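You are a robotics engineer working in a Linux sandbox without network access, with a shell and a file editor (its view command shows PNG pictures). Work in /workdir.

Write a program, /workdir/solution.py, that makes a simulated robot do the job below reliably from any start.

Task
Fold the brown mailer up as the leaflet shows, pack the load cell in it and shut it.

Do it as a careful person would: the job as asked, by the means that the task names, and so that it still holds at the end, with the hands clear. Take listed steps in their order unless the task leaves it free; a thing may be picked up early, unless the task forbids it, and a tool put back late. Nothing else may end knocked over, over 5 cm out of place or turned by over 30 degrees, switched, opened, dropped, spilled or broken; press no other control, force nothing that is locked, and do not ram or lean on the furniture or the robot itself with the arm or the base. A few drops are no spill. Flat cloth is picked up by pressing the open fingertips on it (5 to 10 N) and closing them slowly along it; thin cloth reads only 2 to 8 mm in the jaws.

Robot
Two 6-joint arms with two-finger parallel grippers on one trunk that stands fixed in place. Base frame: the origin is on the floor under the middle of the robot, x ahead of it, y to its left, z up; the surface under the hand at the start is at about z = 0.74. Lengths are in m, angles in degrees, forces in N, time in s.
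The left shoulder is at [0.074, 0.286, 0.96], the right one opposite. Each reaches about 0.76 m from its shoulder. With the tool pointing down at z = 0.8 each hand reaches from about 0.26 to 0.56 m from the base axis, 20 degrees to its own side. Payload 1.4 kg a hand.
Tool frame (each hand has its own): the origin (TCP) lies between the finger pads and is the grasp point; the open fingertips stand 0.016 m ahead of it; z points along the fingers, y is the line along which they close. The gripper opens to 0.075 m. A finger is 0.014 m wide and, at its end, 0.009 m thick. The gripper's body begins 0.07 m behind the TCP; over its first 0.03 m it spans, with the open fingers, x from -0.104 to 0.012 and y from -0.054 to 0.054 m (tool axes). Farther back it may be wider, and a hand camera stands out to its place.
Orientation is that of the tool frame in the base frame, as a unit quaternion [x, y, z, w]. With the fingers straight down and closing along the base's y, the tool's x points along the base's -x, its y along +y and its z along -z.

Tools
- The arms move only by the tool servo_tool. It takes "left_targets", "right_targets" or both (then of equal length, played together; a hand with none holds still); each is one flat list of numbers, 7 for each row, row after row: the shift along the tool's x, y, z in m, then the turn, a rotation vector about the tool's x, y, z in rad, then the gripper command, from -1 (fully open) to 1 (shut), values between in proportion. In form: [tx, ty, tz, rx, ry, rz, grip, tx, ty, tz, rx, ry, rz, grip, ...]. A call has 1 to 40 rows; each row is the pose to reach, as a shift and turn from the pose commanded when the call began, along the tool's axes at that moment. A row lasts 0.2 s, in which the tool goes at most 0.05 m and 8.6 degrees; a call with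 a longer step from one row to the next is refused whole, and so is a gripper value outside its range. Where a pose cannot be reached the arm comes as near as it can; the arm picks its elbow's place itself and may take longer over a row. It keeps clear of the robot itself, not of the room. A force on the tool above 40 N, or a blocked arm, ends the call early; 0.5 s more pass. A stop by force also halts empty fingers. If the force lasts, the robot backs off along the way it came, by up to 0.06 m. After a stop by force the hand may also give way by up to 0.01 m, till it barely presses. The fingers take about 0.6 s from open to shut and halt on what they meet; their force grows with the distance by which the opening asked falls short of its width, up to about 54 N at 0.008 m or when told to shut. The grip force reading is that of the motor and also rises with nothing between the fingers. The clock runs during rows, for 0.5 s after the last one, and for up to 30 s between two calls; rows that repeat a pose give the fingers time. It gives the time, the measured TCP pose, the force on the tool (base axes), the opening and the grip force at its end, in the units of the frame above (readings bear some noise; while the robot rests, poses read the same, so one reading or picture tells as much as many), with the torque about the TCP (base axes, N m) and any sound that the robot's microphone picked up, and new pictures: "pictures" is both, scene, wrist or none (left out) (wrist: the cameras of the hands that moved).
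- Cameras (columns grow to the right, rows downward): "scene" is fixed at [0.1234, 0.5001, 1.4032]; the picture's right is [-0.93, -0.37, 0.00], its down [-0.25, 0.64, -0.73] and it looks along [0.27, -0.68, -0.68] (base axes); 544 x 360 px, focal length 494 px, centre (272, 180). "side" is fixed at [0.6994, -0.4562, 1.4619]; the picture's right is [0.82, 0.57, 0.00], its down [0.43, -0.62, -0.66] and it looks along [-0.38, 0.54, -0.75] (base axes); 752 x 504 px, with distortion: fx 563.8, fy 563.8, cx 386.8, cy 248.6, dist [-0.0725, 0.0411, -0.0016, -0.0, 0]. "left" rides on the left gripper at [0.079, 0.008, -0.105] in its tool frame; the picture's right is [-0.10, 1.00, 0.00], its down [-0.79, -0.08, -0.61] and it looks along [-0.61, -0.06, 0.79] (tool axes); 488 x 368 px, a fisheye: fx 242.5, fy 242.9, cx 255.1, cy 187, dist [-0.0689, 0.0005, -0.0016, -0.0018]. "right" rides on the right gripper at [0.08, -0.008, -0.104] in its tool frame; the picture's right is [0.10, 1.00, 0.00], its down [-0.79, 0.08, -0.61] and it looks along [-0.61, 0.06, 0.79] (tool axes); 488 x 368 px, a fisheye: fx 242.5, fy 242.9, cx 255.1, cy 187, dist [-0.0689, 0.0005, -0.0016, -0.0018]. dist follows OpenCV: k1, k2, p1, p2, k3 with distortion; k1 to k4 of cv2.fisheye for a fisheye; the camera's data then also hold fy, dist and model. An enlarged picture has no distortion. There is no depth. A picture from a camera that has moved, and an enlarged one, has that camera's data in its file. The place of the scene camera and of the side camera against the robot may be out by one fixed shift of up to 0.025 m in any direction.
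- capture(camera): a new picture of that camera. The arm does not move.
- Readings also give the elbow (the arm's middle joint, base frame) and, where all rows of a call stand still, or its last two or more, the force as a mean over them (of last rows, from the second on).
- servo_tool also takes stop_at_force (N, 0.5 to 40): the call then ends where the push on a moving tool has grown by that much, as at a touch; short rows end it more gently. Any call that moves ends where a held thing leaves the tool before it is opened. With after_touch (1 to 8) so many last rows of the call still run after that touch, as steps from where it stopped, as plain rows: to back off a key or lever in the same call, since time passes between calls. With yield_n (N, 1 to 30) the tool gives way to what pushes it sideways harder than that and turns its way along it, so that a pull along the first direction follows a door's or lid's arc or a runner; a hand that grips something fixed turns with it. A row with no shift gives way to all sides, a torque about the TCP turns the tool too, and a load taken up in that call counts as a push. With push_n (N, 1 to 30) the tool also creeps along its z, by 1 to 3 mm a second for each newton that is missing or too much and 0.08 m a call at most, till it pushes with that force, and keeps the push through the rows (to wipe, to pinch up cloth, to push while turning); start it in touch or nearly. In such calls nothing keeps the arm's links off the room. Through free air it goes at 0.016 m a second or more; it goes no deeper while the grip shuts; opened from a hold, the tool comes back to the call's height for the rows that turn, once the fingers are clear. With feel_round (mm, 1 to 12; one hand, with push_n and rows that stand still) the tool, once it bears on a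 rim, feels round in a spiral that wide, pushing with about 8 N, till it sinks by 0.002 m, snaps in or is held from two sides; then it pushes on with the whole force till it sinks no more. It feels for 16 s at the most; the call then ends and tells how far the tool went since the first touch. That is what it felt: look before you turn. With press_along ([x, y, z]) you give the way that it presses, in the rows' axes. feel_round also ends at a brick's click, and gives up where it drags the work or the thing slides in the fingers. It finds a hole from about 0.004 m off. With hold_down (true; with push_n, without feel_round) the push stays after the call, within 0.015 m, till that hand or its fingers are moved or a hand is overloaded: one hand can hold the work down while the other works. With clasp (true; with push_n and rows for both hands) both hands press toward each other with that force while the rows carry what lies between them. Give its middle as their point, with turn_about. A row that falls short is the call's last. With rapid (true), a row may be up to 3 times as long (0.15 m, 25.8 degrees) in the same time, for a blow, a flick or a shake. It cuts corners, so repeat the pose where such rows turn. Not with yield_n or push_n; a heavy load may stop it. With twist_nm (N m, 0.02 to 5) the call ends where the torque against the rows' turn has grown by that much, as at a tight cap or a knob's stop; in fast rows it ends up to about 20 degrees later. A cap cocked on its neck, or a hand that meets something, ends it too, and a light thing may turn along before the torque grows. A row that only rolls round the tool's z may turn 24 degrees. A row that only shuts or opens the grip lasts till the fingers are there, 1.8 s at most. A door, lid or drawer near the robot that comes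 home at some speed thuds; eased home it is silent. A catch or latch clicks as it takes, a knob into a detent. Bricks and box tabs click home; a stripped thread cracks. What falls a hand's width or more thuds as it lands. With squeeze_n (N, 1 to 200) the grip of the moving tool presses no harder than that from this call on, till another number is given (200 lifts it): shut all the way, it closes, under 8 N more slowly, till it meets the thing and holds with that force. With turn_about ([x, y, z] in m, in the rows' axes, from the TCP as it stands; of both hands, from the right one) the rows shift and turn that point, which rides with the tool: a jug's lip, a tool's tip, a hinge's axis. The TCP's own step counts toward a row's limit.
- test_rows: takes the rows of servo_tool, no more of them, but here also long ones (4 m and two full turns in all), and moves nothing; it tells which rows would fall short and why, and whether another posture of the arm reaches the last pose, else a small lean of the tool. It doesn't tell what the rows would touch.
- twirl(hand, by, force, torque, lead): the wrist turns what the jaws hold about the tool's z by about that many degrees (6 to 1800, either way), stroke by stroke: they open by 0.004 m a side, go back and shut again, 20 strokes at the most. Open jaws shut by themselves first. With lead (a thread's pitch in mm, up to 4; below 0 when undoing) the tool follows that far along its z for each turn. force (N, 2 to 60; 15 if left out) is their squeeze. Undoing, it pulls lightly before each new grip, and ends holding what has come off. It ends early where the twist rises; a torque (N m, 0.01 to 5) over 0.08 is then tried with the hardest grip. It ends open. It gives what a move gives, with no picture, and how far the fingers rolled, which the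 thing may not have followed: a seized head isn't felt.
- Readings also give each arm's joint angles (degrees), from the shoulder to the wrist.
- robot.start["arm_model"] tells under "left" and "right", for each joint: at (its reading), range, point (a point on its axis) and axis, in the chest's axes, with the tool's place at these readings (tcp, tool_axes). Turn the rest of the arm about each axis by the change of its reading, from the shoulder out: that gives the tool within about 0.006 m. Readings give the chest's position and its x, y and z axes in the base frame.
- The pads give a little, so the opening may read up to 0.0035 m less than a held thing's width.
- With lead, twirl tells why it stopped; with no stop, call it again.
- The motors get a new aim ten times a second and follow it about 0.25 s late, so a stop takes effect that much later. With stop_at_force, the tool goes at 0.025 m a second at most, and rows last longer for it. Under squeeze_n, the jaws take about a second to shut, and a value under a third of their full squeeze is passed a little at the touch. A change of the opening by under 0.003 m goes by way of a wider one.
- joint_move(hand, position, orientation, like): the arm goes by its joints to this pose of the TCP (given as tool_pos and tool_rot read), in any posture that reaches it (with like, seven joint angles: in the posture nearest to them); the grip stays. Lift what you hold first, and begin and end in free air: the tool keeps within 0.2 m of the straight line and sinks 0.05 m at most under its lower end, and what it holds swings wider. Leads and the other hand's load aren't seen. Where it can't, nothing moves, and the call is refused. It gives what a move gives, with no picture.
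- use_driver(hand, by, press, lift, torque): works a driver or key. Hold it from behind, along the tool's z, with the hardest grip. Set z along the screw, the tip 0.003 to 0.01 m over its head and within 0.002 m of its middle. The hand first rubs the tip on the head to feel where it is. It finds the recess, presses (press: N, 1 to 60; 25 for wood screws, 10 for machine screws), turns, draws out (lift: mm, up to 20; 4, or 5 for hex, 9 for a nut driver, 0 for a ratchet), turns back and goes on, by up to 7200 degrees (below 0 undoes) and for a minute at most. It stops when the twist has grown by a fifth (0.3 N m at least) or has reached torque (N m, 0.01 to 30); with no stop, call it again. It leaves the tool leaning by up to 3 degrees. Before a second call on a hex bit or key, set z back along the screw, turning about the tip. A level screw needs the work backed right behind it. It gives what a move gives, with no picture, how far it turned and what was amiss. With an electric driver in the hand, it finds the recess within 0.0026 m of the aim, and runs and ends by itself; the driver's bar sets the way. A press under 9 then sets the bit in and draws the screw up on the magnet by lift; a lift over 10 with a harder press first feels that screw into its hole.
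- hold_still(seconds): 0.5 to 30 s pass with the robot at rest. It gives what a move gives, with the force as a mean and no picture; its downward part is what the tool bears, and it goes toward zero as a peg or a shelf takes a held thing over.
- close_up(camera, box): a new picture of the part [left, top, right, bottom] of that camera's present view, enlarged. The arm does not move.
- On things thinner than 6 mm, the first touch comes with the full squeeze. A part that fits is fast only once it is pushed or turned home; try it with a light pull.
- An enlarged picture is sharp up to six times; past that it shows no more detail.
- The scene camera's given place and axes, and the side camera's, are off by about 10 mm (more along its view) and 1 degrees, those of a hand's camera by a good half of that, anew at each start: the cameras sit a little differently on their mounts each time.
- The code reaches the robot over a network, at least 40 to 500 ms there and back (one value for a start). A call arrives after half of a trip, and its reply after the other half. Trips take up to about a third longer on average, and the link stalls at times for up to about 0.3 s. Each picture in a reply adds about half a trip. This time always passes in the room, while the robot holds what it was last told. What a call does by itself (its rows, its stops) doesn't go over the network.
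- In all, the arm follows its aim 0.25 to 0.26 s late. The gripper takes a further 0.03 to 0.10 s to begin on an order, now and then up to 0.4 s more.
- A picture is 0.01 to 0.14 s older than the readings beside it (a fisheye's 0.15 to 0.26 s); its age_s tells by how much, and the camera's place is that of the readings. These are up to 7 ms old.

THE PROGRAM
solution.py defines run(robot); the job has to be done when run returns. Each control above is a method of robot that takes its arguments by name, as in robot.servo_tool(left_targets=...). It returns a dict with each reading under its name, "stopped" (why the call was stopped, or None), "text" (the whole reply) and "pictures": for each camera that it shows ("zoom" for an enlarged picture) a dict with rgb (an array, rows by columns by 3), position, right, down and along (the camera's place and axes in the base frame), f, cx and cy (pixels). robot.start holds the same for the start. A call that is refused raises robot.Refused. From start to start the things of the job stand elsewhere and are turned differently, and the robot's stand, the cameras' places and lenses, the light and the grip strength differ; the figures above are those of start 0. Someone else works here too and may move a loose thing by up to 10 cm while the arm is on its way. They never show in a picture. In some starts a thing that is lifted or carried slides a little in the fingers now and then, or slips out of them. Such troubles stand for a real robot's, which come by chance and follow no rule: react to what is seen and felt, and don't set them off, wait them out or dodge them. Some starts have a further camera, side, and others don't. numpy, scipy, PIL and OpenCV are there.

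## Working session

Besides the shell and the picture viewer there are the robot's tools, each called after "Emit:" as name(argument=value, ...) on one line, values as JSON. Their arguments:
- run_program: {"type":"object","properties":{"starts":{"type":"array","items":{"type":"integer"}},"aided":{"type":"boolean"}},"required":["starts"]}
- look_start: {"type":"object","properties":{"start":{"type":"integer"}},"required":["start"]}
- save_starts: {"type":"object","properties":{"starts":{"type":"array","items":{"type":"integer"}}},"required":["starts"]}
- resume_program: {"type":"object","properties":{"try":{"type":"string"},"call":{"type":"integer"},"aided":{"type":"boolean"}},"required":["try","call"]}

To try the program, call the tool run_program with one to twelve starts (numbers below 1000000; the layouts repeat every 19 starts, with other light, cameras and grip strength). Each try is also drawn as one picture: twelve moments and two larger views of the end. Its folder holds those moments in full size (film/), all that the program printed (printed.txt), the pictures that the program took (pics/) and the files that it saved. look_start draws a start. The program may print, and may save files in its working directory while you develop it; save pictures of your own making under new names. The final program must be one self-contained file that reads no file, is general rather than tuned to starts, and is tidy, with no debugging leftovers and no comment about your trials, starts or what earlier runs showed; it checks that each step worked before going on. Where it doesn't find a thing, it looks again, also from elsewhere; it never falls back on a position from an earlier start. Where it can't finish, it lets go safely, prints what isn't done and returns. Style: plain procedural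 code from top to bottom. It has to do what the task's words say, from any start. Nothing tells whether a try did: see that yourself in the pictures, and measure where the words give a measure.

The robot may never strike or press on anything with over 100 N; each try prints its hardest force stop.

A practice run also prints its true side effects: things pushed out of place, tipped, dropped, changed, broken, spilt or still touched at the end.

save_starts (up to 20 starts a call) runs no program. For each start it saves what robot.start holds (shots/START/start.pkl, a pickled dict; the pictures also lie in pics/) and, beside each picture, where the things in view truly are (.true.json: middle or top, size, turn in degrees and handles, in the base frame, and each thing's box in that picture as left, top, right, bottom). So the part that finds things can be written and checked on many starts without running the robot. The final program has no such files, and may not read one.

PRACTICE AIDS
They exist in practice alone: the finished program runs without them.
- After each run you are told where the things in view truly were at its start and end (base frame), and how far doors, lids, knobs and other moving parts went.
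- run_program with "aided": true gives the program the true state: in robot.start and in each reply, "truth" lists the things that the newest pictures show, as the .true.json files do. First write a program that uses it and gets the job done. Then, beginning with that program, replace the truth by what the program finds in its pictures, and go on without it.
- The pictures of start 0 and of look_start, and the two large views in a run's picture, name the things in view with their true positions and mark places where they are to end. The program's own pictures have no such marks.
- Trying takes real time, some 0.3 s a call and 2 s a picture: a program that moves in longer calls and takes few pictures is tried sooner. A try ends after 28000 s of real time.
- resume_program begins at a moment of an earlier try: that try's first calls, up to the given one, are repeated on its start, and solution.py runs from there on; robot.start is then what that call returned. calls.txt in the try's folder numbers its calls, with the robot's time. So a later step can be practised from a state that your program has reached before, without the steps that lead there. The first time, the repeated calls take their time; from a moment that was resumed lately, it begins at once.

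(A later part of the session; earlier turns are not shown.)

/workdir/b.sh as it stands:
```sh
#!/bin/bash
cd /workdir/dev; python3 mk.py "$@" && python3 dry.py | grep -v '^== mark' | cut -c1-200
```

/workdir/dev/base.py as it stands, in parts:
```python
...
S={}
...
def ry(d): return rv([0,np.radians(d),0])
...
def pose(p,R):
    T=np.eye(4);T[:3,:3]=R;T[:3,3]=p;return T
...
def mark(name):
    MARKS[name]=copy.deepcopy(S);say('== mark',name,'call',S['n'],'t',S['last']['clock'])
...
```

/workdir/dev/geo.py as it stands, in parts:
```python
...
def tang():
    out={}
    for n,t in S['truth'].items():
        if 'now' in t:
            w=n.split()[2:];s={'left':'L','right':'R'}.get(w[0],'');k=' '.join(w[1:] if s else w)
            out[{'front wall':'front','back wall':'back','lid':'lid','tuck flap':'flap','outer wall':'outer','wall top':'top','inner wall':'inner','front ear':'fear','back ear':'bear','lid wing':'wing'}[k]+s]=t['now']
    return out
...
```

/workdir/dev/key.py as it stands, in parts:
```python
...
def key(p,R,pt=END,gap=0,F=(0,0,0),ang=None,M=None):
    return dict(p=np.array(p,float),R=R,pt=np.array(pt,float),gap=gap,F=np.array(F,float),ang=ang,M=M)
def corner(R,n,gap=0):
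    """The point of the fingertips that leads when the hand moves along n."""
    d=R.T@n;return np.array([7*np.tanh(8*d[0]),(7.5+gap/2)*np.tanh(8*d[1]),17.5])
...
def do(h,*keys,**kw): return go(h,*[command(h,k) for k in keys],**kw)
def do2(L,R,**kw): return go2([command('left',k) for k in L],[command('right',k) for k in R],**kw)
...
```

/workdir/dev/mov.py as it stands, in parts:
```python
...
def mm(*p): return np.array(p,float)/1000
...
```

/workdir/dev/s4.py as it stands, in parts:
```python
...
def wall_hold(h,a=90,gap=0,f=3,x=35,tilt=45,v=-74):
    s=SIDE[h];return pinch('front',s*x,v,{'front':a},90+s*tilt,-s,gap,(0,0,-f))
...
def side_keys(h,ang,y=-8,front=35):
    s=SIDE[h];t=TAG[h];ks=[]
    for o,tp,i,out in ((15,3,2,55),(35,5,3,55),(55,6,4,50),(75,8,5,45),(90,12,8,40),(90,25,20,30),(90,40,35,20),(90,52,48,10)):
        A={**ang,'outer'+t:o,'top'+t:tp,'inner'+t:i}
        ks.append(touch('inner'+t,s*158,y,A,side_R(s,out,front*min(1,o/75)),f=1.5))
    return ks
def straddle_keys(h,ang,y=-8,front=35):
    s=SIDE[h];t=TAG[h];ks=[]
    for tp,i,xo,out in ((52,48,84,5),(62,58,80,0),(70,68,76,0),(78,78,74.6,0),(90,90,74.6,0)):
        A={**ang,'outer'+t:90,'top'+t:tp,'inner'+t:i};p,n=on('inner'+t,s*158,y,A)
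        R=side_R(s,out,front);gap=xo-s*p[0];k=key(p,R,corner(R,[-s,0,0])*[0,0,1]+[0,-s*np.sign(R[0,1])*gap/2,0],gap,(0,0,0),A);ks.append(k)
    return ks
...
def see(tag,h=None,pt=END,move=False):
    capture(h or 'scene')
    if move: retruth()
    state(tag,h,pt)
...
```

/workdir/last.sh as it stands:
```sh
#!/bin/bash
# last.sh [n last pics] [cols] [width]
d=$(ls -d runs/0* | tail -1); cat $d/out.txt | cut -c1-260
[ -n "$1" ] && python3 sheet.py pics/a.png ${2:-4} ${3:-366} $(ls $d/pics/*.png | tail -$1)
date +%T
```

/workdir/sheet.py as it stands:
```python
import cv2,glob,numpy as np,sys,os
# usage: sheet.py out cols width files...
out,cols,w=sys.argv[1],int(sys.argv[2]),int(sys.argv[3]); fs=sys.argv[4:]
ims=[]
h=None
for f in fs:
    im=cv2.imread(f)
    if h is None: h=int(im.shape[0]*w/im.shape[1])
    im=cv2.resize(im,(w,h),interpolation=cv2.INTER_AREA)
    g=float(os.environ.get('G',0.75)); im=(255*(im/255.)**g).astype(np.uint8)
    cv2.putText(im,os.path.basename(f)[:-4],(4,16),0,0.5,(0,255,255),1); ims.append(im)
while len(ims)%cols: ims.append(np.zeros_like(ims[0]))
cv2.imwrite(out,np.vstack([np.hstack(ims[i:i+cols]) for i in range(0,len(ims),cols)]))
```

```bash
cd /workdir; cat dev/key.py dev/s1.py dev/s3.py dev/s4.py dev/e14.py dev/e3.py
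```

```text
# ---- keyframes in the mailer's frame (mm)
END=np.array([0,0,17.5])
def key(p,R,pt=END,gap=0,F=(0,0,0),ang=None,M=None):
    return dict(p=np.array(p,float),R=R,pt=np.array(pt,float),gap=gap,F=np.array(F,float),ang=ang,M=M)
def corner(R,n,gap=0):
    """The point of the fingertips that leads when the hand moves along n."""
    d=R.T@n;return np.array([7*np.tanh(8*d[0]),(7.5+gap/2)*np.tanh(8*d[1]),17.5])
def lean(cam,az,by):
    """Fingers down, camera towards azimuth cam, then the hand leant over towards azimuth az."""
    return rv(np.radians(by)*np.array([-np.sin(np.radians(az)),np.cos(np.radians(az)),0]))@rz(cam-180)@R0
def on(panel,u,v,ang,w=-1.4):
    F=frames(ang)[panel];return apply(F,mm(u,v,w))*1000,F[:3,2]
def touch(panel,u,v,ang,R,off=0,f=0,gap=0):
    p,n=on(panel,u,v,ang,-1.4-off);return key(p,R,corner(R,n,gap),gap,f*n,dict(ang))
def shift(k,d,**kw): return {**k,'p':k['p']+d,**kw}
def back_off(k,d,**kw): return shift(k,-d*k['R'][:,2],**{'F':np.zeros(3),**kw})
def pinch(panel,u,v,ang,d,side,gap=0,F=(0,0,0)):
    """Fingers astride a panel, pointing along azimuth d of the flat blank."""
    P=frames(ang)[panel];z=P[:3,:3]@rz(d)[:,0];y=side*P[:3,2]
    return key(apply(P,mm(u,v,0))*1000,np.stack([np.cross(y,z),y,z],1),END,gap,F,dict(ang))
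def press(x,y,R,f=14): return key((x,y,2.8),R,corner(R,[0,0,-1]),0,(0,0,-f))
def world(k):
    return (S['M'] if k['M'] is None else k['M'])@pose(mm(*k['p'])-k['R']@mm(*k['pt']),k['R'])
def command(h,k):
    M=S['M'] if k['M'] is None else k['M']
    q,m=ik(h,world(k));q=q-S['dq'][h]+np.degrees(jac(h,q,k['pt']).T@(M[:3,:3]@k['F'])/STIFF);C=fk(h,q)
    if ik(h,C)[1]<0.5 or m<-5: raise RuntimeError(f'out of reach {h} {q} {k["p"]}')
    return C,grip_for(k['gap'])
def do(h,*keys,**kw): return go(h,*[command(h,k) for k in keys],**kw)
def do2(L,R,**kw): return go2([command('left',k) for k in L],[command('right',k) for k in R],**kw)
def flat(x,y,yaw): return pose([x,y,.74],rz(yaw))
def check(h,keys,other=None,ang={},each=False):
    worst={};o=HANDS[h=='left']
    for i,k in enumerate(keys):
        H={h:(world(k),grip_for(k['gap']))}
        if other: H[o]=(world(other),grip_for(other['gap']))
        c=clear(H,S['M'] if k['M'] is None else k['M'],k['ang'] or ang)
        if each: print(i,c)
        for n,v in c.items():
            m=n[:2] if '_' in n else n
            if v<worst.get(m,(1e9,))[0]: worst[m]=(v,n,i)
    return ' '.join(f'{n}={v}@{i}' for v,n,i in worst.values())
def state(tag='',h=None,pt=END):
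    t=S['truth']['brown mailer']
    say(tag,'t',S['last']['clock'],*([h[0],where(h,pt),'F',force(h,pt)] if h else []),'|',' '.join('%s=%.0f'%(k,v) for k,v in tang().items() if abs(v)>2),'|',t['centre'],t['yaw'],t['tilt'])
def peek(tag='',h=None,cam='side',move=True):
    snap(cam,0.2)
    if move: retruth()
    state(tag,h)
def resync(h,T):
    r=ROBOT.joint_move(hand=h,position=T[:3,3].tolist(),orientation=Rot.from_matrix(T[:3,:3]).as_quat().tolist())
    S['cmd'][h]=T.copy();note(r)
def retruth():
    S['M']=pose(mailer()[:3,3]+S.setdefault('bias',S['M'][:3,3]-mailer()[:3,3]),mailer()[:3,:3])
def slide(h,goal,N=5):
    W=ori(180,10);pt=low(W);p=np.array([0,30,2.8])
    go(h,(cmd(h,(0,30,60),W,pt),1),cmd(h,(0,30,10),W,pt))
    go(h,cmd(h,p,W,pt),cmd(h,p,W,pt,(0,0,-N)),step=.008,hold=1);rep(h,'press',pt)
    to=apply(np.linalg.inv(S['M']),[*goal,.7428])*1000;d=(to-p)/np.linalg.norm(to-p);F=d*.4*N+[0,0,-N]
    go(h,cmd(h,p,W,pt,F),cmd(h,to,W,pt,F),step=.015,hold=1);say(to);rep(h,'slid',pt)
    p=where(h,pt);p[2]=2.8
    go(h,cmd(h,p,W,pt),cmd(h,p+[0,0,60],W,pt),step=.02,hold=2,pictures='wrist');retruth();rep(h,'up',pt)
def spin(h,by,N=12):
    a=np.degrees(np.arctan2(S['M'][1,0],S['M'][0,0]));c=150-a-by/2;p=np.array([0,30,2.8]);pt=(0,0,17.5)
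    go(h,(cmd(h,(0,30,60),ori(c)),-1));relook(h);go(h,cmd(h,(0,30,10),ori(c)))
    go(h,cmd(h,p,ori(c)),cmd(h,p,ori(c),pt,(0,0,-N)),step=.008,hold=1);rep(h,'press')
    go(h,*[cmd(h,p,ori(c+u),pt,(0,0,-N)) for u in np.linspace(0,by,13)],turn=6,hold=2,pictures='wrist');rep(h,('spun',by,N))
    p=where(h,pt);p[2]=2.8
    go(h,cmd(h,p,ori(c+by)),cmd(h,p+[0,0,60],ori(c+by)),step=.02,hold=2,pictures='wrist');retruth();rep(h,'up')
def stroke(h,x,lean,w=62,press=22,y0=-98,sq=20,ws=(50,47,44,41,39)):
    def look(tag,r):
        G=seen(h,r['pictures'][h],tang());o=opening(h)/2
        rep(h,tag,(0,o+3.7,17.5));say('   open %.1f grip %.1f'%(2*o,r[h+'_grip_force']),'seen out',apply(G,mm(0,-o,17.5))*1000,'in',apply(G,mm(0,o+3.7,17.5))*1000)
    W=ori(180,0,3.2);pt=(0,w/2+3.7,17.5);y=y0+w+3.7
    go(h,(cmd(h,(x,y,60),W,pt),grip_for(w)));relook(h)
    mid=(0,w/2-12,17.5);P=np.array([x,y,2.8])+W@(np.array(mid)-pt)
    go(h,cmd(h,P+[0,0,8],W,mid));go(h,cmd(h,P,W,mid),cmd(h,P,W,mid,(0,0,-press)),step=.008,hold=1)
    look('squeeze',go(h,(S['cmd'][h],grip_for(ws[0])),hold=1,squeeze_n=sq,pictures='wrist'))
    tip=where(h,(0,-opening(h)/2,17.5));rows=[]
    for a,o in zip([0,-4,-9,-15,*np.linspace(-22,-lean,4)],list(ws[1:])+[ws[-1]]*9):
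        pt=(0,max(o,42)/2+7.5,17.5);P=np.array([tip[0],tip[1]+max(o,42)+7.5,2.8])
        rows.append((cmd(h,P,ori(180,0,a),pt,(0,1,-press*(1+a/200))),grip_for(o)))
    look('lift',play({h:rows+rows[-1:]},pictures='wrist'))
    W=ori(180,0,-lean);g=grip_for(min(75,opening(h)+12))
    go(h,(cmd(h,P,W,pt,(0,0,-4)),g),(cmd(h,P+[0,-4,10],W,pt),g),step=.04,squeeze_n=200)
    look('up',go(h,cmd(h,P+[0,-4,40],ori(180,0,-lean/2),pt),cmd(h,P+[0,0,70],ori(180,0,0),pt),hold=2,pictures='wrist'))
def stroke2(h,x,th0,lean=40,last=10,press=16):
    t=np.radians(th0);edge=np.array([-44-48.4*np.cos(t)-1.4*np.sin(t),1.4+48.4*np.sin(t)-1.4*np.cos(t)])
    w=74;W=ori(180,0,1);pt=(0,w/2+7.5,17.5);y=edge[0]-6+w+7.5
    go(h,(cmd(h,(x,y,70),W,pt),grip_for(w)));relook(h)
    go(h,cmd(h,(x,y,10),W,pt));go(h,cmd(h,(x,y,2.8),W,pt),cmd(h,(x,y,2.8),W,pt,(0,0,-press)),step=.008)
    rows=[];c=edge[1]-2.8
    for a in np.linspace(0,lean,8):
        u=np.array([-np.cos(np.radians(a)),np.sin(np.radians(a))]);b=np.array([y+44,1.4])+c*np.array([u[1],-u[0]])
        o=-b@u+np.sqrt((b@u)**2-b@b+48.4**2)-7.5-2;pt=(0,o/2+7.5,17.5)
        rows.append((cmd(h,(x,y,2.8),ori(180,0,-a),pt,(0,0,-press)),grip_for(o)))
    play({h:rows+rows[-1:]},pictures='wrist',squeeze_n=20);rep(h,'rolled',pt);say(o,opening(h))
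    W=ori(180,0,-lean);g=grip_for(74);P=np.array([x,y,2.8]);pt=(0,44.5,17.5)
    go(h,(cmd(h,P,W,(0,o/2+7.5,17.5),(0,0,-6)),grip_for(o)),(cmd(h,P,W,pt,(0,0,-4)),g),(cmd(h,P+[0,0,4],W,pt),g),step=.03,squeeze_n=200)
    go(h,cmd(h,P+[0,-4,30],ori(180,0,-lean/2),pt),cmd(h,P+[0,0,70],ori(180,0,0),pt),hold=2,pictures='wrist');rep(h,'up')
def wall_pose(h,x,th,r,F=(0,0,0),sg=-1,lean=None):
    t=np.radians(th);return cmd(h,(x,sg*(44+r*np.cos(t)),1.4+r*np.sin(t)),ori(180,0,sg*((lean or th)-90)),F=F)
def back_keys(x=0):
    R=lean(180,90,62);P=lambda r,a,R=R:key((x,44+r*np.cos(np.radians(a)),r*np.sin(np.radians(a))),R,(0,-7.5,17.5),ang={'back':a})
    up=[P(149,12),P(148,25),P(147,40),P(145,55),P(143,70),P(141,85),P(139,100),P(137,112)]
    down=[P(139,100),P(140,85),P(138,70),P(120,66),P(90,63),P(60,58),P(42,54)]
    R=lean(180,90,50)
    over=[touch('back',x,86,{'back':b},lean(180,90,l),f=f) for b,l,f in ((70,60,2),(85,55,3),(100,50,3.5),(110,45,4),(120,40,4),(128,35,4))]
    return up,down,over
def planar(M): return np.array([M[0,3],M[1,3],np.degrees(np.arctan2(M[1,0],M[0,0]))])
def carry(h,goal,x=22,side=1,d=90,now=None,th=88):
    now=tang()['front'] if now is None else now
    P=lambda a,gap,f=0:pinch('front',x,-66,{'front':a},d,side,gap,(0,0,-f))
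    a0=max(now,55);first={**P(now,26),'R':P(max(now+10,46),0)['R']}
    do(h,back_off(first,55),first,P(a0,26)if 0 else {**first,'R':P(a0,0)['R']})
    do(h,{**first,'R':P(a0,0)['R'],'gap':0},squeeze_n=40)
    ks=[P(a,0,2) for a in np.linspace(a0,th,4)];A=planar(S['M']);D=np.array(goal)-A;D[2]=(D[2]+180)%360-180
    ks+=[{**P(th,0,1),'M':flat(*(A+u*D))} for u in np.linspace(0,1,12)]
    do(h,*ks,step=.02,turn=6,hold=1);S['M']=flat(*goal)
    k=shift(P(th,74),(0,-12,0));do(h,shift(P(th,36),(0,-6,0)),k,step=.004,squeeze_n=200)
    do(h,back_off(k,60))
def park(h): go(h,pose([0.29,SIGN[h]*0.26,0.95],R0))
def back_op():
    R=lean(180,90,50);H=lean(180,-90,40);a=tang()['front']
    p,_=on('front',20,-84,{'front':a},1.4);U=lean(180,-90,15)
    do2([key((0,262,60),R),key((0,262,10),R)],[key(p+[0,0,40],U),key(p+[0,0,6],U)])
    p=np.array([20,-78,4.])
    do('right',key(p,U,corner(U,[0,0,-1]),F=(0,0,-1.5)),step=.01,hold=1);peek('tilt','right',move=False)
    do('left',key((0,192,14),R));peek('under','left',move=False)
    do('right',key(p+[0,0,40],U),step=.01);do('right',key(p+[0,0,60],U),key((0,-22,70),H));peek('let go')
    k=press(0,-22,H,20)
    do('right',shift(k,(0,0,25),F=np.zeros(3)));do('right',shift(k,0,F=np.zeros(3)),k,step=.008,hold=1);peek('hold','right',move=False);mark('backhold')
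    ks=back_keys()
    for part in (ks[:3],ks[3:7],ks[7:]):
        do('left',*part,step=.015,hold=1);peek(part[-1]['ang'],'left',move=False)
    note(ROBOT.hold_still(seconds=10))
    do('left',*[shift(k,0,F=np.zeros(3)) for k in ks[:5:-1]],back_off(ks[6],50))
    do('right',shift(k,0,F=np.zeros(3)),back_off(k,90));peek('back done');mark('back')
SIDE={'left':-1,'right':1};TAG={'left':'L','right':'R'}
def other(h): return HANDS[h=='left']
def mirrored(s,az): return az if s>0 else 180-az
def wall_hold(h,a=90,gap=0,f=3,x=35,tilt=45,v=-74):
    s=SIDE[h];return pinch('front',s*x,v,{'front':a},90+s*tilt,-s,gap,(0,0,-f))
def ear_keys(h,wall,ang,to=155):
    s=SIDE[h];name=wall[0]+'ear'+TAG[h];v=-62 if wall=='front' else 60
    R=lean(mirrored(s,-20),mirrored(s,-10 if wall=='front' else -25),48)
    A=lambda a:{**ang,name:a}
    ks=[touch(name,s*99,v,A(0),R,8)]+[touch(name,s*99,v,A(a),R,f=1.5) for a in np.linspace(10,to,9)]
    return ks
def side_R(s,out,front): return rx(front)@ry(s*out)@rz(-90-180)@R0
def side_keys(h,ang,y=-8,front=35):
    s=SIDE[h];t=TAG[h];ks=[]
    for o,tp,i,out in ((15,3,2,55),(35,5,3,55),(55,6,4,50),(75,8,5,45),(90,12,8,40),(90,25,20,30),(90,40,35,20),(90,52,48,10)):
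        A={**ang,'outer'+t:o,'top'+t:tp,'inner'+t:i}
        ks.append(touch('inner'+t,s*158,y,A,side_R(s,out,front*min(1,o/75)),f=1.5))
    return ks
def straddle_keys(h,ang,y=-8,front=35):
    s=SIDE[h];t=TAG[h];ks=[]
    for tp,i,xo,out in ((52,48,84,5),(62,58,80,0),(70,68,76,0),(78,78,74.6,0),(90,90,74.6,0)):
        A={**ang,'outer'+t:90,'top'+t:tp,'inner'+t:i};p,n=on('inner'+t,s*158,y,A)
        R=side_R(s,out,front);gap=xo-s*p[0];k=key(p,R,corner(R,[-s,0,0])*[0,0,1]+[0,-s*np.sign(R[0,1])*gap/2,0],gap,(0,0,0),A);ks.append(k)
    return ks
def free(k,**kw): return {**k,'F':np.zeros(3),**kw}
def see(tag,h=None,pt=END,move=False):
    capture(h or 'scene')
    if move: retruth()
    state(tag,h,pt)
def take_wall(h):
    a=tang()['front'];b=max(a+12,65);k={**wall_hold(h,a,30,0),'R':wall_hold(h,b)['R']}
    do(h,shift(back_off(k,45),(0,0,40)),back_off(k,45),k)
    do(h,{**k,'gap':0},squeeze_n=45)
    do(h,*[wall_hold(h,u) for u in np.linspace(b,90,3)],hold=1);see('held',h,move=True)
def drop_wall(h):
    do(h,wall_hold(h,80),wall_hold(h,62,f=1));k=wall_hold(h,62,40,0)
    do(h,k,squeeze_n=200);do(h,back_off(k,45),shift(back_off(k,70),(0,0,50)));see('dropped',h,move=True)
def fold_ear(h,wall):
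    ks=ear_keys(h,wall,tang());s=SIDE[h]
    do(h,shift(ks[0],(s*60,0,60)),shift(ks[0],(s*30,0,5)),ks[0])
    do(h,*ks[1:],step=.012,hold=6);see(wall+' ear',h,ks[-1]['pt'])
    do(h,*[free(k) for k in ks[-1:3:-2]],shift(free(ks[4]),(s*40,0,40)));see('  rest',h)
def move_held(h,k,goal):
    A=planar(S['M']);D=np.array(goal)-A;D[2]=(D[2]+180)%360-180
    do(h,*[{**k,'M':flat(*(A+u*D))} for u in np.linspace(0,1,10)],step=.02,turn=6,hold=1);S['M']=flat(*goal)
def main():
    retruth();park('left')
    carry('right',(.39,.07,-62),x=22,side=1);see('carried','right',move=True);mark('II')
    do('right',key((60,-60,120),lean(-90,-60,30)))
    take_wall('right');move_held('right',wall_hold('right'),(.43,.09,-90));see('moved','right',move=True);mark('heldR')
    fold_ear('left','front');fold_ear('left','back');park('left');drop_wall('right');park('right')
    take_wall('left')
    fold_ear('right','front');fold_ear('right','back');mark('ears');snap('scene',.2)
def resync(h,T):
    r=ROBOT.joint_move(hand=h,position=T[:3,3].tolist(),orientation=Rot.from_matrix(T[:3,:3]).as_quat().tolist())
    S['cmd'][h]=T.copy();note(r);show(h,'jm')
def main():
    M=mailer();c=M[:3,3];views=[]
    for h in HANDS: resync(h,pose([0.27,SIGN[h]*0.3,1.0],R0))
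    for h,sg in (('left',1),('right',-1)):
        az=np.degrees(np.arctan2(c[1]-sg*.3,c[0]-.06))
        for (dx,dy,z,yaw,tilt,roll) in [(0,0,.16,0,-10,0),(-.03,.06,.08,50,-10,0),(.03,-.05,.07,-50,-15,0),(.05,0,.1,0,-30,20),(-.06,0,.07,0,5,-20),(0,-.06,.12,20,-30,0)]:
            T=pose(c+rz(az)@[dx,dy,z],rz(az)@ry(tilt)@rx(roll)@rz(yaw)@R0)
            assert ik(h,T)[1]>1,ik(h,T)
            p=go(h,T,hold=2,pictures='wrist')['pictures'][h]
            say(h,ik(h,reading(h))[0]-ik(h,T)[0])
            Tcm,n,N,e,_=fit_view(p,np.linalg.inv(cam_pose(p))@M);views.append((h,reading(h),p,Tcm))
        go(h,pose([0.27,sg*0.3,0.95],R0))
    S['M']=calibrate(views,M)
    mark('cal')
    for h in HANDS:
        q0=np.array([30,40,80,40,90,0.])
        go(h,fk(h,q0))
        for d in (3,-3,-2.75,-2.5,-2.25,-2,-1.5,-1,0,1,0.5,0,-0.5,-1):
            go(h,fk(h,q0+d),step=.01,turn=2)
            say(h,d,np.round((ik(h,reading(h))[0]-q0-d)*10,1),S['last'][h+'_wrist_force'])
        note(ROBOT.hold_still(seconds=2))
        say(h,d,np.round((ik(h,reading(h))[0]-q0-d)*10,1))
        go(h,pose([0.27,SIGN[h]*0.3,0.95],R0))
```

```bash
cd /workdir; cat dev/mk.py dev/dry.py dev/lib.py dev/a10.py; cat runs/033_start10/out.txt | cut -c1-240; ls runs/033_start10 runs/033_start10/film; ls pics shots/0 shots/0/pics; sed -n '/^def main/,$p' runs/032_start10/solution.py
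```

```text
import sys,pickle,base64,glob,os
os.chdir('/workdir/dev')
libs=[l for l in 'base kin vis fit cal mov geo key'.split() if os.path.exists(l+'.py')]
s=''.join(open(f+'.py').read() for f in libs+sys.argv[1].split('+'))
if len(sys.argv)>2:
    d=glob.glob(f'/workdir/runs/{int(sys.argv[2]):03d}_*')[0]
    st=pickle.load(open(d+'/marks.pkl','rb'))[sys.argv[3]]
    s=s.replace('STATE=None','STATE=%r'%base64.b64encode(pickle.dumps(st)).decode())
    print('resume',os.path.basename(d),'call',st['n'])
open('/workdir/solution.py','w').write(s)
import os,sys
os.makedirs('/tmp/dry',exist_ok=True);os.chdir('/tmp/dry');open('out.txt','w').close()
G={'__name__':'dry'};exec(compile(open('/workdir/solution.py').read(),'solution.py','exec'),G)
np=G['np'];S=G['S'];Rot=G['Rot']
class Fake:
    def r(s,new={}):
        r=dict(S['last']);r['stopped']=None;r.pop('truth',None)
        for h in G['HANDS']:
            T=new.get(h,S['cmd'][h]);r[h+'_tool_pos']=T[:3,3];r[h+'_tool_rot']=Rot.from_matrix(T[:3,:3]).as_quat()
        r['pictures']={};return r
    def servo_tool(s,**k):
        new={}
        for h in G['HANDS']:
            if h+'_targets' in k:
                for row in np.reshape(k[h+'_targets'],(-1,7)):
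                    new[h]=S['cmd'][h]@G['pose'](row[:3],G['rv'](row[3:6]));q,m=G['ik'](h,new[h])
                    if m<0.3: G['say']('DRY row out of reach',h,q,S['n']);break
        o={h:(new.get(h,S['cmd'][h]),S['grip'][h]) for h in G['HANDS']};c=G['clear'](o,S['M'])
        bad={n:v for n,v in c.items() if '_' not in n and v<8 and 'reach' not in n}
        if bad: G['say']('DRY',S['n'],bad)
        return s.r(new)
    def hold_still(s,**k): return s.r()
    def joint_move(s,hand,position,orientation,**k): return s.r({hand:G['pose'](position,Rot.from_quat(orientation).as_matrix())})
G['peek']=G['retruth']=G['snap']=G['relook']=G['capture']=G['state']=lambda *a,**k:None
G['run'](Fake());print(open('out.txt').read())
for f in 'base kin vis fit cal mov geo key'.split(): exec(open('/workdir/dev/'+f+'.py').read())
exec(open('/workdir/dev/lib.py').read());exec(open('s3.py').read());exec(open('s4.py').read())
S['dq']={h:np.zeros(6) for h in HANDS}
A={'front':90,'back':75};B={**A,'fearL':85,'fearR':85,'bearL':85,'bearR':85}
print(wall_hold('right')['R'],wall_hold('left')['R'])
for P in ((.43,.03,-90),(.43,.15,-90)):
  S['M']=flat(*P);print(P)
  for h in HANDS:
    H=wall_hold(other(h))
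    for w in ('front','back'): print(h,w,check(h,ear_keys(h,w,A),H))
    print(h,'side',check(h,side_keys(h,B),H))
    print(h,'strad',check(h,straddle_keys(h,B),H))
carried t 173.1 r [ 25.8 -86.7  79.9] F [-0.1 -0.   1. ] | front=48 back=65 | [0.407, 0.089, 0.741] -57.0 0
== mark II call 80 t 173.1
held t 184.6 r [ 37.5 -51.4  33.9] F [-0.5  0.2 -3.6] | front=88 back=63 | [0.41, 0.096, 0.742] -55.0 0
moved t 187.6 r [ 37.7 -48.9  34.9] F [ 0.5 -1.6 -2.3] | front=86 back=64 | [0.446, 0.096, 0.742] -88.0 1
== mark heldR call 87 t 187.6
front ear t 196.2 l [-45.4 -34.1  17. ] F [-0.2 -1.6  1.4] | fearL=148 front=85 back=64 | [0.445, 0.096, 0.742] -88.0 1
  rest t 198.2 l [-125.6  -29.5   53.6] F [-1.1 -0.5  2.1] | fearL=80 front=85 back=64 | [0.445, 0.096, 0.742] -88.0 1
back ear t 205.1 l [-44.   44.9  26.4] F [ 0.6  0.6 -1.1] | fearL=80 front=86 back=64 | [0.444, 0.096, 0.742] -88.0 1
  rest t 207.1 l [-131.    31.8   59.1] F [-0.4 -0.2  1.2] | fearL=80 front=86 back=64 | [0.444, 0.096, 0.742] -88.0 1
dropped t 214.9 r [ 86.7 -89.6 120.7] F [ 1.1 -0.8  1.2] | fearL=80 front=50 back=64 | [0.45, 0.103, 0.741] -86.0 0
held t 227.1 l [-34.5 -43.6  32.7] F [-0.1 -0.7 -2.8] | fearL=80 front=88 back=64 | [0.453, 0.104, 0.741] -85.0 0
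front ear t 236.1 r [ 53.7 -29.1  15.7] F [-2.7 -1.2 -0.7] | fearL=80 front=88 back=64 fearR=152 | [0.456, 0.108, 0.742] -84.0 0
  rest t 238.1 r [125.6 -26.8  54.5] F [ 0.7 -0.4  1.1] | fearL=80 front=88 back=64 fearR=83 | [0.456, 0.108, 0.742] -84.0 0
back ear t 244.7 r [49.1 47.  28. ] F [-2.1  1.  -2.1] | fearL=80 front=88 back=65 fearR=83 bearR=153 | [0.457, 0.111, 0.742] -83.0 0
  rest t 246.7 r [130.2  34.9  60.2] F [ 0.8 -0.6  1.2] | fearL=80 front=88 back=65 fearR=71 bearR=83 | [0.456, 0.111, 0.741] -84.0 0
== mark ears call 117 t 246.7
== mark end call 118 t 246.7
runs/033_start10:
calls.txt
film
film.png
log.pkl
marks.pkl
out.txt
pics
printed.txt
solution.py

runs/033_start10/film:
00_127s.png
01_135s.png
02_142s.png
03_155s.png
04_159s.png
05_170s.png
06_192s.png
07_205s.png
08_219s.png
09_232s.png
10_245s.png
11_247s.png
pics:
a.png
all_left.png
all_right.png
all_scene.png
all_side.png
leaf.png
rect.png

shots/0:
pics
start.pkl

shots/0/pics:
000_left.json
000_left.png
000_left.true.json
000_right.json
000_right.png
000_right.true.json
000_scene.json
000_scene.png
000_scene.true.json
000_side.json
000_side.png
000_side.true.json
def main():
    retruth();H=lean(180,-90,40);k=press(0,-22,H,20)
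    up,down,over=back_keys()
    for part in (up[:2],up[2:4],up[4:6],up[6:],down[:3],down[3:5],down[5:],over[:3],over[3:]):
        do('left',*part,step=.015,hold=1,pictures='wrist');state(part[-1]['p'],'left',part[-1]['pt'])
    note(ROBOT.hold_still(seconds=10))
    do('left',*[shift(k,0,F=np.zeros(3)) for k in over[::-1]],back_off(over[0],110))
    do('right',shift(k,0,F=np.zeros(3)),back_off(k,90),pictures='both');retruth();state('back done');mark('back')
```

View /workdir/start0/pics/000_scene.png

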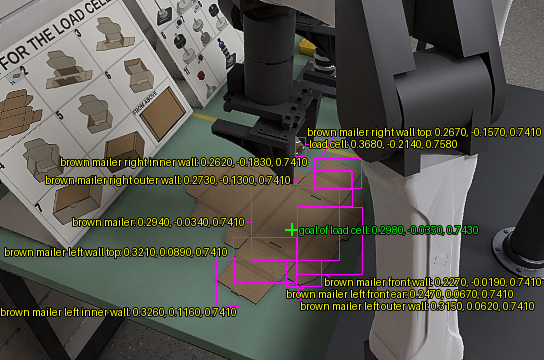

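View /workdir/runs/033_start10/film.png

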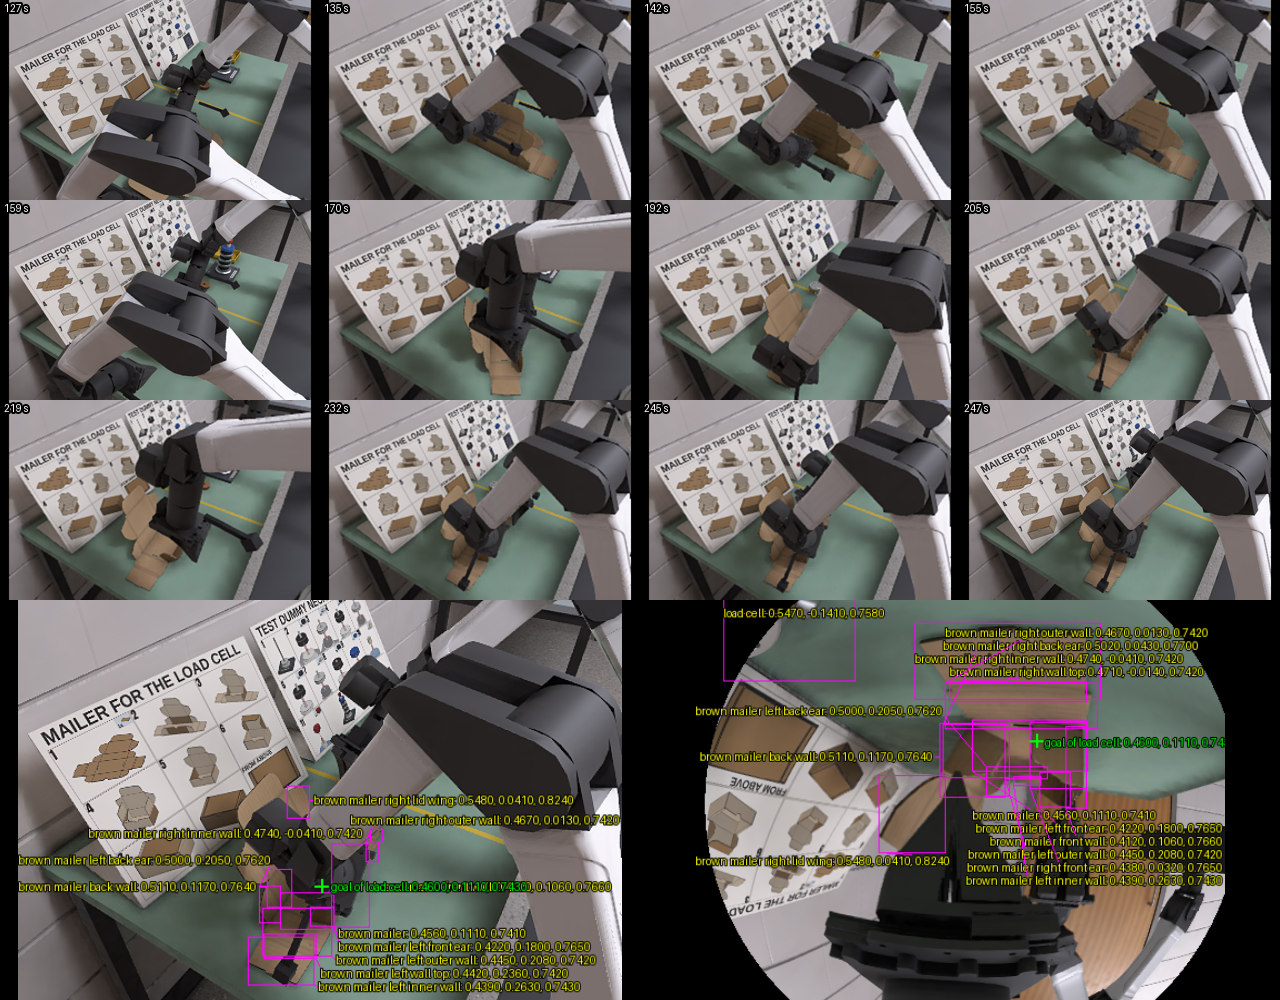

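View /workdir/pics/leaf.png

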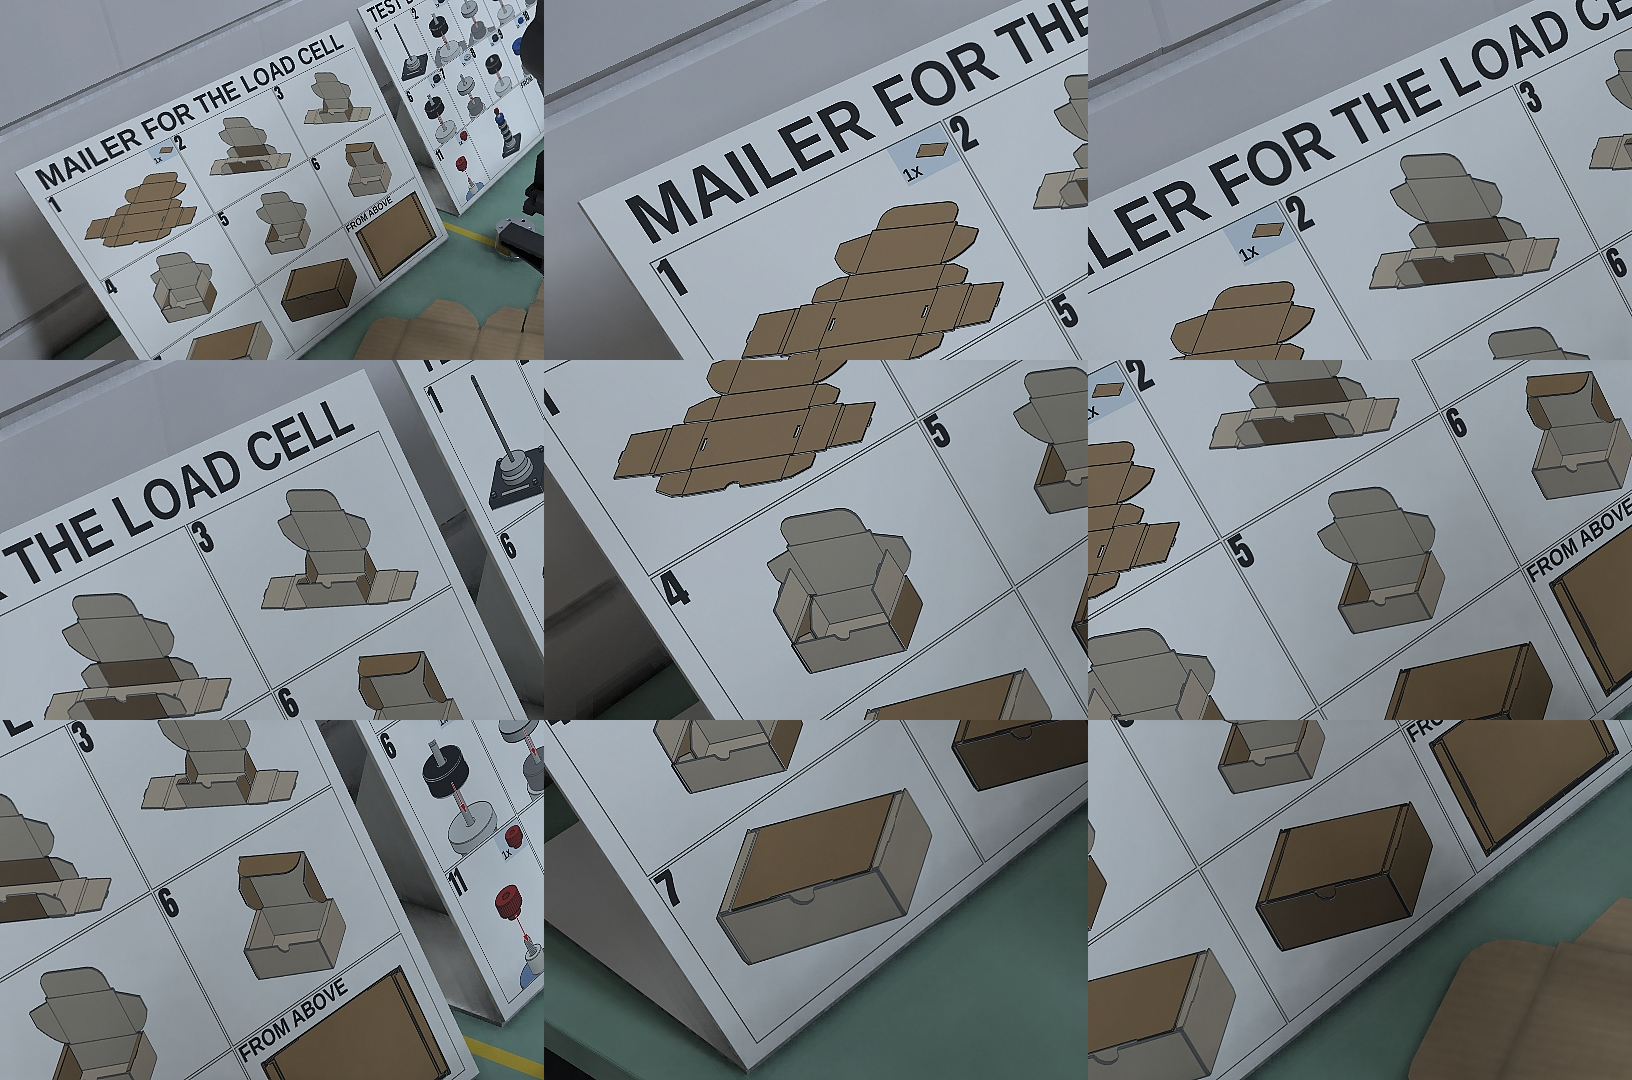

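```bash
cd /workdir; cat > dev/e15.py <<'E'
def tilted(s,a):
    p=mm(-s*73.2,0,0);R=ry(-s*a);return S['M']@pose(p-R@p,R)
def main():
    h='right';o='left';s=1
    see('start',h,move=True)
    A={**tang(),'front':76}
    ks=side_keys(h,A);R=ks[0]['R'];pt=corner(R,[0,0,-1])
    do(h,key((215,-8,80),R,pt),key((205,-8,4),R,pt))
    H=wall_hold(o,76)
    do(o,H,{**H,'M':tilted(s,11)},hold=1);see('tilt',h)
    do(h,key((166,-8,4),R,pt));see('under',h)
    do2([H],[ks[0]],step=.01,hold=1);see('down',h);mark('under')
    for i,k in enumerate(ks[1:]):
        if i==3: do(o,wall_hold(o,88))
        do(h,k,step=.012,hold=1);see(str(i),h,k['pt'])
    mark('over')
    for i,k in enumerate(straddle_keys(h,A)):
        do(h,k,step=.008,hold=1);see('st%d gap %.0f'%(i,k['gap']),h,k['pt'])
    mark('straddled')
E
./b.sh s1+s3+s4+e15 33 ears
```

```text
resume 033_start10 call 117
DRY 118 {'ltable': 2}
DRY 119 {'ltable': 2}
DRY 128 {'hands': 6}
```

Emit:
resume_program(try="033_start10", call=117, aided=true)

```text
start 10: the program ran to its end; ended at 273 s after 33 calls; force stops 0; side effects: cell box front is still touched; cell box right inner is still touched; picture: runs/034_start10/film.png
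truly, at the start (base frame, m): brown mailer middle [0.4, 0.043, 0.741], turned -73.0 degrees; load cell middle [0.547, -0.141, 0.758], turned 27.0 degrees; brown mailer inside top [0.404, 0.044, 0.743], turned -73.0 degrees; brown mailer left front ear middle [0.31, 0.108, 0.741], turned to -0.0 degrees (shut 90.0, open 0.0); red cable nut middle [0.435, -0.377, 0.897], turned -90.0 degrees; brown mailer left outer wall middle [0.371, 0.137, 0.741], turned to -0.0 degrees (shut 90.0, open 0.0); cable bushing middle [0.435, -0.377, 0.881], turned -90.0 degrees; brown mailer left wall top middle [0.363, 0.163, 0.741], turned to -0.0 degrees (shut 90.0, open 0.0); brown mailer front wall middle [0.335, 0.023, 0.741], turned to 0.0 degrees (shut 90.0, open 0.0); blue head plate middle [0.435, -0.377, 0.869], turned -90.0 degrees; brown mailer left inner wall middle [0.355, 0.189, 0.741], turned to -0.0 degrees (shut 90.0, open 0.0); rubber middle [0.435, -0.377, 0.855], turned -90.0 degrees; neck disc middle [0.435, -0.377, 0.842], turned -90.0 degrees; brown mailer left back ear middle [0.438, 0.148, 0.741], turned to 0.0 degrees (shut 90.0, open 0.0); rubber middle [0.435, -0.377, 0.83], turned -90.0 degrees; brown mailer back wall middle [0.466, 0.064, 0.741], turned to -0.0 degrees (shut 90.0, open 0.0)
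truly, at the end (base frame, m): brown mailer middle [0.46, 0.113, 0.742], turned -82.0 degrees; load cell middle [0.544, -0.1, 0.758], turned 30.0 degrees; brown mailer inside top [0.464, 0.113, 0.743], turned -82.0 degrees; brown mailer right inner wall middle [0.466, 0.068, 0.786], turned to 10.5 degrees (shut 90.0, open 0.0); brown mailer left front ear middle [0.423, 0.183, 0.766], turned to 76.0 degrees (shut 90.0, open 0.0); brown mailer right wall top middle [0.47, 0.041, 0.79], turned to 92.4 degrees (shut 90.0, open 0.0); brown mailer right front ear middle [0.443, 0.04, 0.766], turned to 88.9 degrees (shut 90.0, open 0.0); brown mailer right outer wall middle [0.47, 0.039, 0.766], turned to 87.2 degrees (shut 90.0, open 0.0); brown mailer front wall middle [0.415, 0.107, 0.766], turned to 85.8 degrees (shut 90.0, open 0.0); brown mailer right back ear middle [0.507, 0.057, 0.769], turned to 118.3 degrees (shut 90.0, open 0.0); brown mailer left outer wall middle [0.447, 0.21, 0.742], turned to 1.0 degrees (shut 90.0, open 0.0); brown mailer back wall middle [0.514, 0.12, 0.764], turned to 65.7 degrees (shut 90.0, open 0.0); brown mailer left wall top middle [0.443, 0.238, 0.743], turned to 1.3 degrees (shut 90.0, open 0.0); brown mailer left back ear middle [0.501, 0.208, 0.763], turned to 0.9 degrees (shut 90.0, open 0.0); brown mailer lid middle [0.542, 0.124, 0.825], turned to -0.4 degrees (shut 90.0, open 0.0); brown mailer right lid wing middle [0.552, 0.045, 0.825], turned to 0.1 degrees (shut 90.0, open 0.0)
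truly, parts that move: brown mailer left front ear turns from 90 (shut) to 0 (open) degrees: -0 at the start, -0 to 142 on the way, 76 at the end; brown mailer left outer wall turns from 90 (shut) to 0 (open) degrees: -0 at the start, -0 to 3.5 on the way, 1 at the end; brown mailer left wall top turns from 90 (shut) to 0 (open) degrees: -0 at the start, -0 to 7.2 on the way, 1.3 at the end; brown mailer front wall turns from 90 (shut) to 0 (open) degrees: 0 at the start, 0 to 88.5 on the way, 85.8 at the end; brown mailer left inner wall turns from 90 (shut) to 0 (open) degrees: -0 at the start, -0 to 0.4 on the way, 0.4 at the end; brown mailer left back ear turns from 90 (shut) to 0 (open) degrees: 0 at the start, 0 to 1.1 on the way, 0.9 at the end; brown mailer back wall turns from 90 (shut) to 0 (open) degrees: -0 at the start, -0 to 69.4 on the way, 65.7 at the end; brown mailer tuck flap turns from 90 (shut) to 0 (open) degrees: 1.4 at the start, 1.2 to 1.4 on the way, 1.2 at the end
```

```bash
cd /workdir; ./last.sh 16 4 366
```

```text
start t 246.7 r [135.4  29.1  60.2] F [ 0.8 -0.6  1.2] | fearL=76 front=88 back=64 fearR=78 bearR=85 | [0.456, 0.109, 0.741] -84.0 0
tilt t 251.6 r [202.1   0.   17.2] F [-1.2 -0.3 -1.3] | fearL=76 outerL=4 topL=7 front=75 back=64 fearR=78 bearR=85 | [0.458, 0.112, 0.762] -83.0 11
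under t 252.8 r [162.3   3.9  17.7] F [-0.6 -0.8 -1.2] | fearL=76 outerL=4 topL=7 front=75 back=64 fearR=78 bearR=85 | [0.459, 0.112, 0.762] -83.0 11
down t 254.2 r [160.9  -8.4  18.8] F [-0.9 -0.5  0.9] | fearL=76 front=75 back=64 outerR=16 fearR=78 bearR=85 topR=8 innerR=7 | [0.458, 0.111, 0.743] -83.0 1
== mark under call 125 t 254.2
0 t 255.8 r [140.   -7.1  52.7] F [-0.6 -0.1  0.9] | fearL=76 front=75 back=64 outerR=37 fearR=78 bearR=85 topR=7 innerR=6 | [0.458, 0.111, 0.743] -83.0 1
1 t 257.4 r [117.2  -7.   71.4] F [-0.4 -0.4  1.3] | fearL=76 front=75 back=64 outerR=57 fearR=78 bearR=85 topR=6 innerR=5 | [0.458, 0.111, 0.743] -83.0 1
2 t 259.0 r [ 88.8 -11.   78.9] F [-0.2 -0.5  1.4] | fearL=76 front=75 back=64 outerR=80 fearR=86 bearR=85 topR=6 innerR=5 | [0.458, 0.111, 0.743] -83.0 1
3 t 261.7 r [ 69.8 -15.3  75.8] F [-3.1  1.1 -0.6] | fearL=76 front=86 back=64 outerR=91 fearR=90 bearR=90 topR=12 innerR=9 | [0.459, 0.112, 0.741] -82.0 0
4 t 263.1 r [ 60.  -15.5  70.1] F [-3.3  1.4 -1.9] | fearL=76 front=86 back=64 outerR=91 fearR=90 bearR=90 topR=33 innerR=12 | [0.459, 0.112, 0.741] -82.0 0
5 t 264.5 r [ 50.9 -11.   61.5] F [-2.5  1.1 -2.8] | fearL=76 front=86 back=64 outerR=90 fearR=90 bearR=90 topR=63 innerR=9 | [0.459, 0.113, 0.741] -82.0 0
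6 t 266.0 r [52.2 -9.2 49.6] F [-1.8  0.7 -2.8] | fearL=76 front=86 back=64 outerR=91 fearR=90 bearR=90 topR=85 innerR=9 | [0.459, 0.113, 0.741] -82.0 0
== mark over call 140 t 266.0
st0 gap 45 t 267.6 r [27.6 -3.6 61.6] F [ 0.9  0.2 -1.3] | fearL=76 front=86 back=64 outerR=64 fearR=85 bearR=75 topR=98 innerR=10 | [0.46, 0.113, 0.742] -82.0 0
st1 gap 39 t 269.0 r [35.4 -1.4 57.7] F [-0.8  1.4 -4.3] | fearL=76 front=86 back=64 outerR=60 fearR=84 bearR=73 topR=99 innerR=9 | [0.46, 0.113, 0.742] -82.0 0
st2 gap 30 t 270.4 r [39.9 -0.9 56.2] F [-1.9  3.1 -6.9] | fearL=76 front=86 back=63 outerR=66 fearR=85 bearR=83 topR=97 innerR=10 | [0.46, 0.113, 0.742] -82.0 0
st3 gap 21 t 271.6 r [40.8  0.2 54.7] F [-1.5  3.8 -7.9] | fearL=76 front=86 back=63 outerR=76 fearR=87 bearR=101 topR=95 innerR=11 | [0.46, 0.113, 0.742] -82.0 0
st4 gap 10 t 273.1 r [43.2  0.3 51.4] F [-0.5  3.9 -7.7] | fearL=76 front=86 back=66 outerR=87 fearR=89 bearR=118 topR=92 innerR=10 | [0.46, 0.113, 0.742] -82.0 0
== mark straddled call 150 t 273.1
== mark end call 150 t 273.1
09:26:03
```

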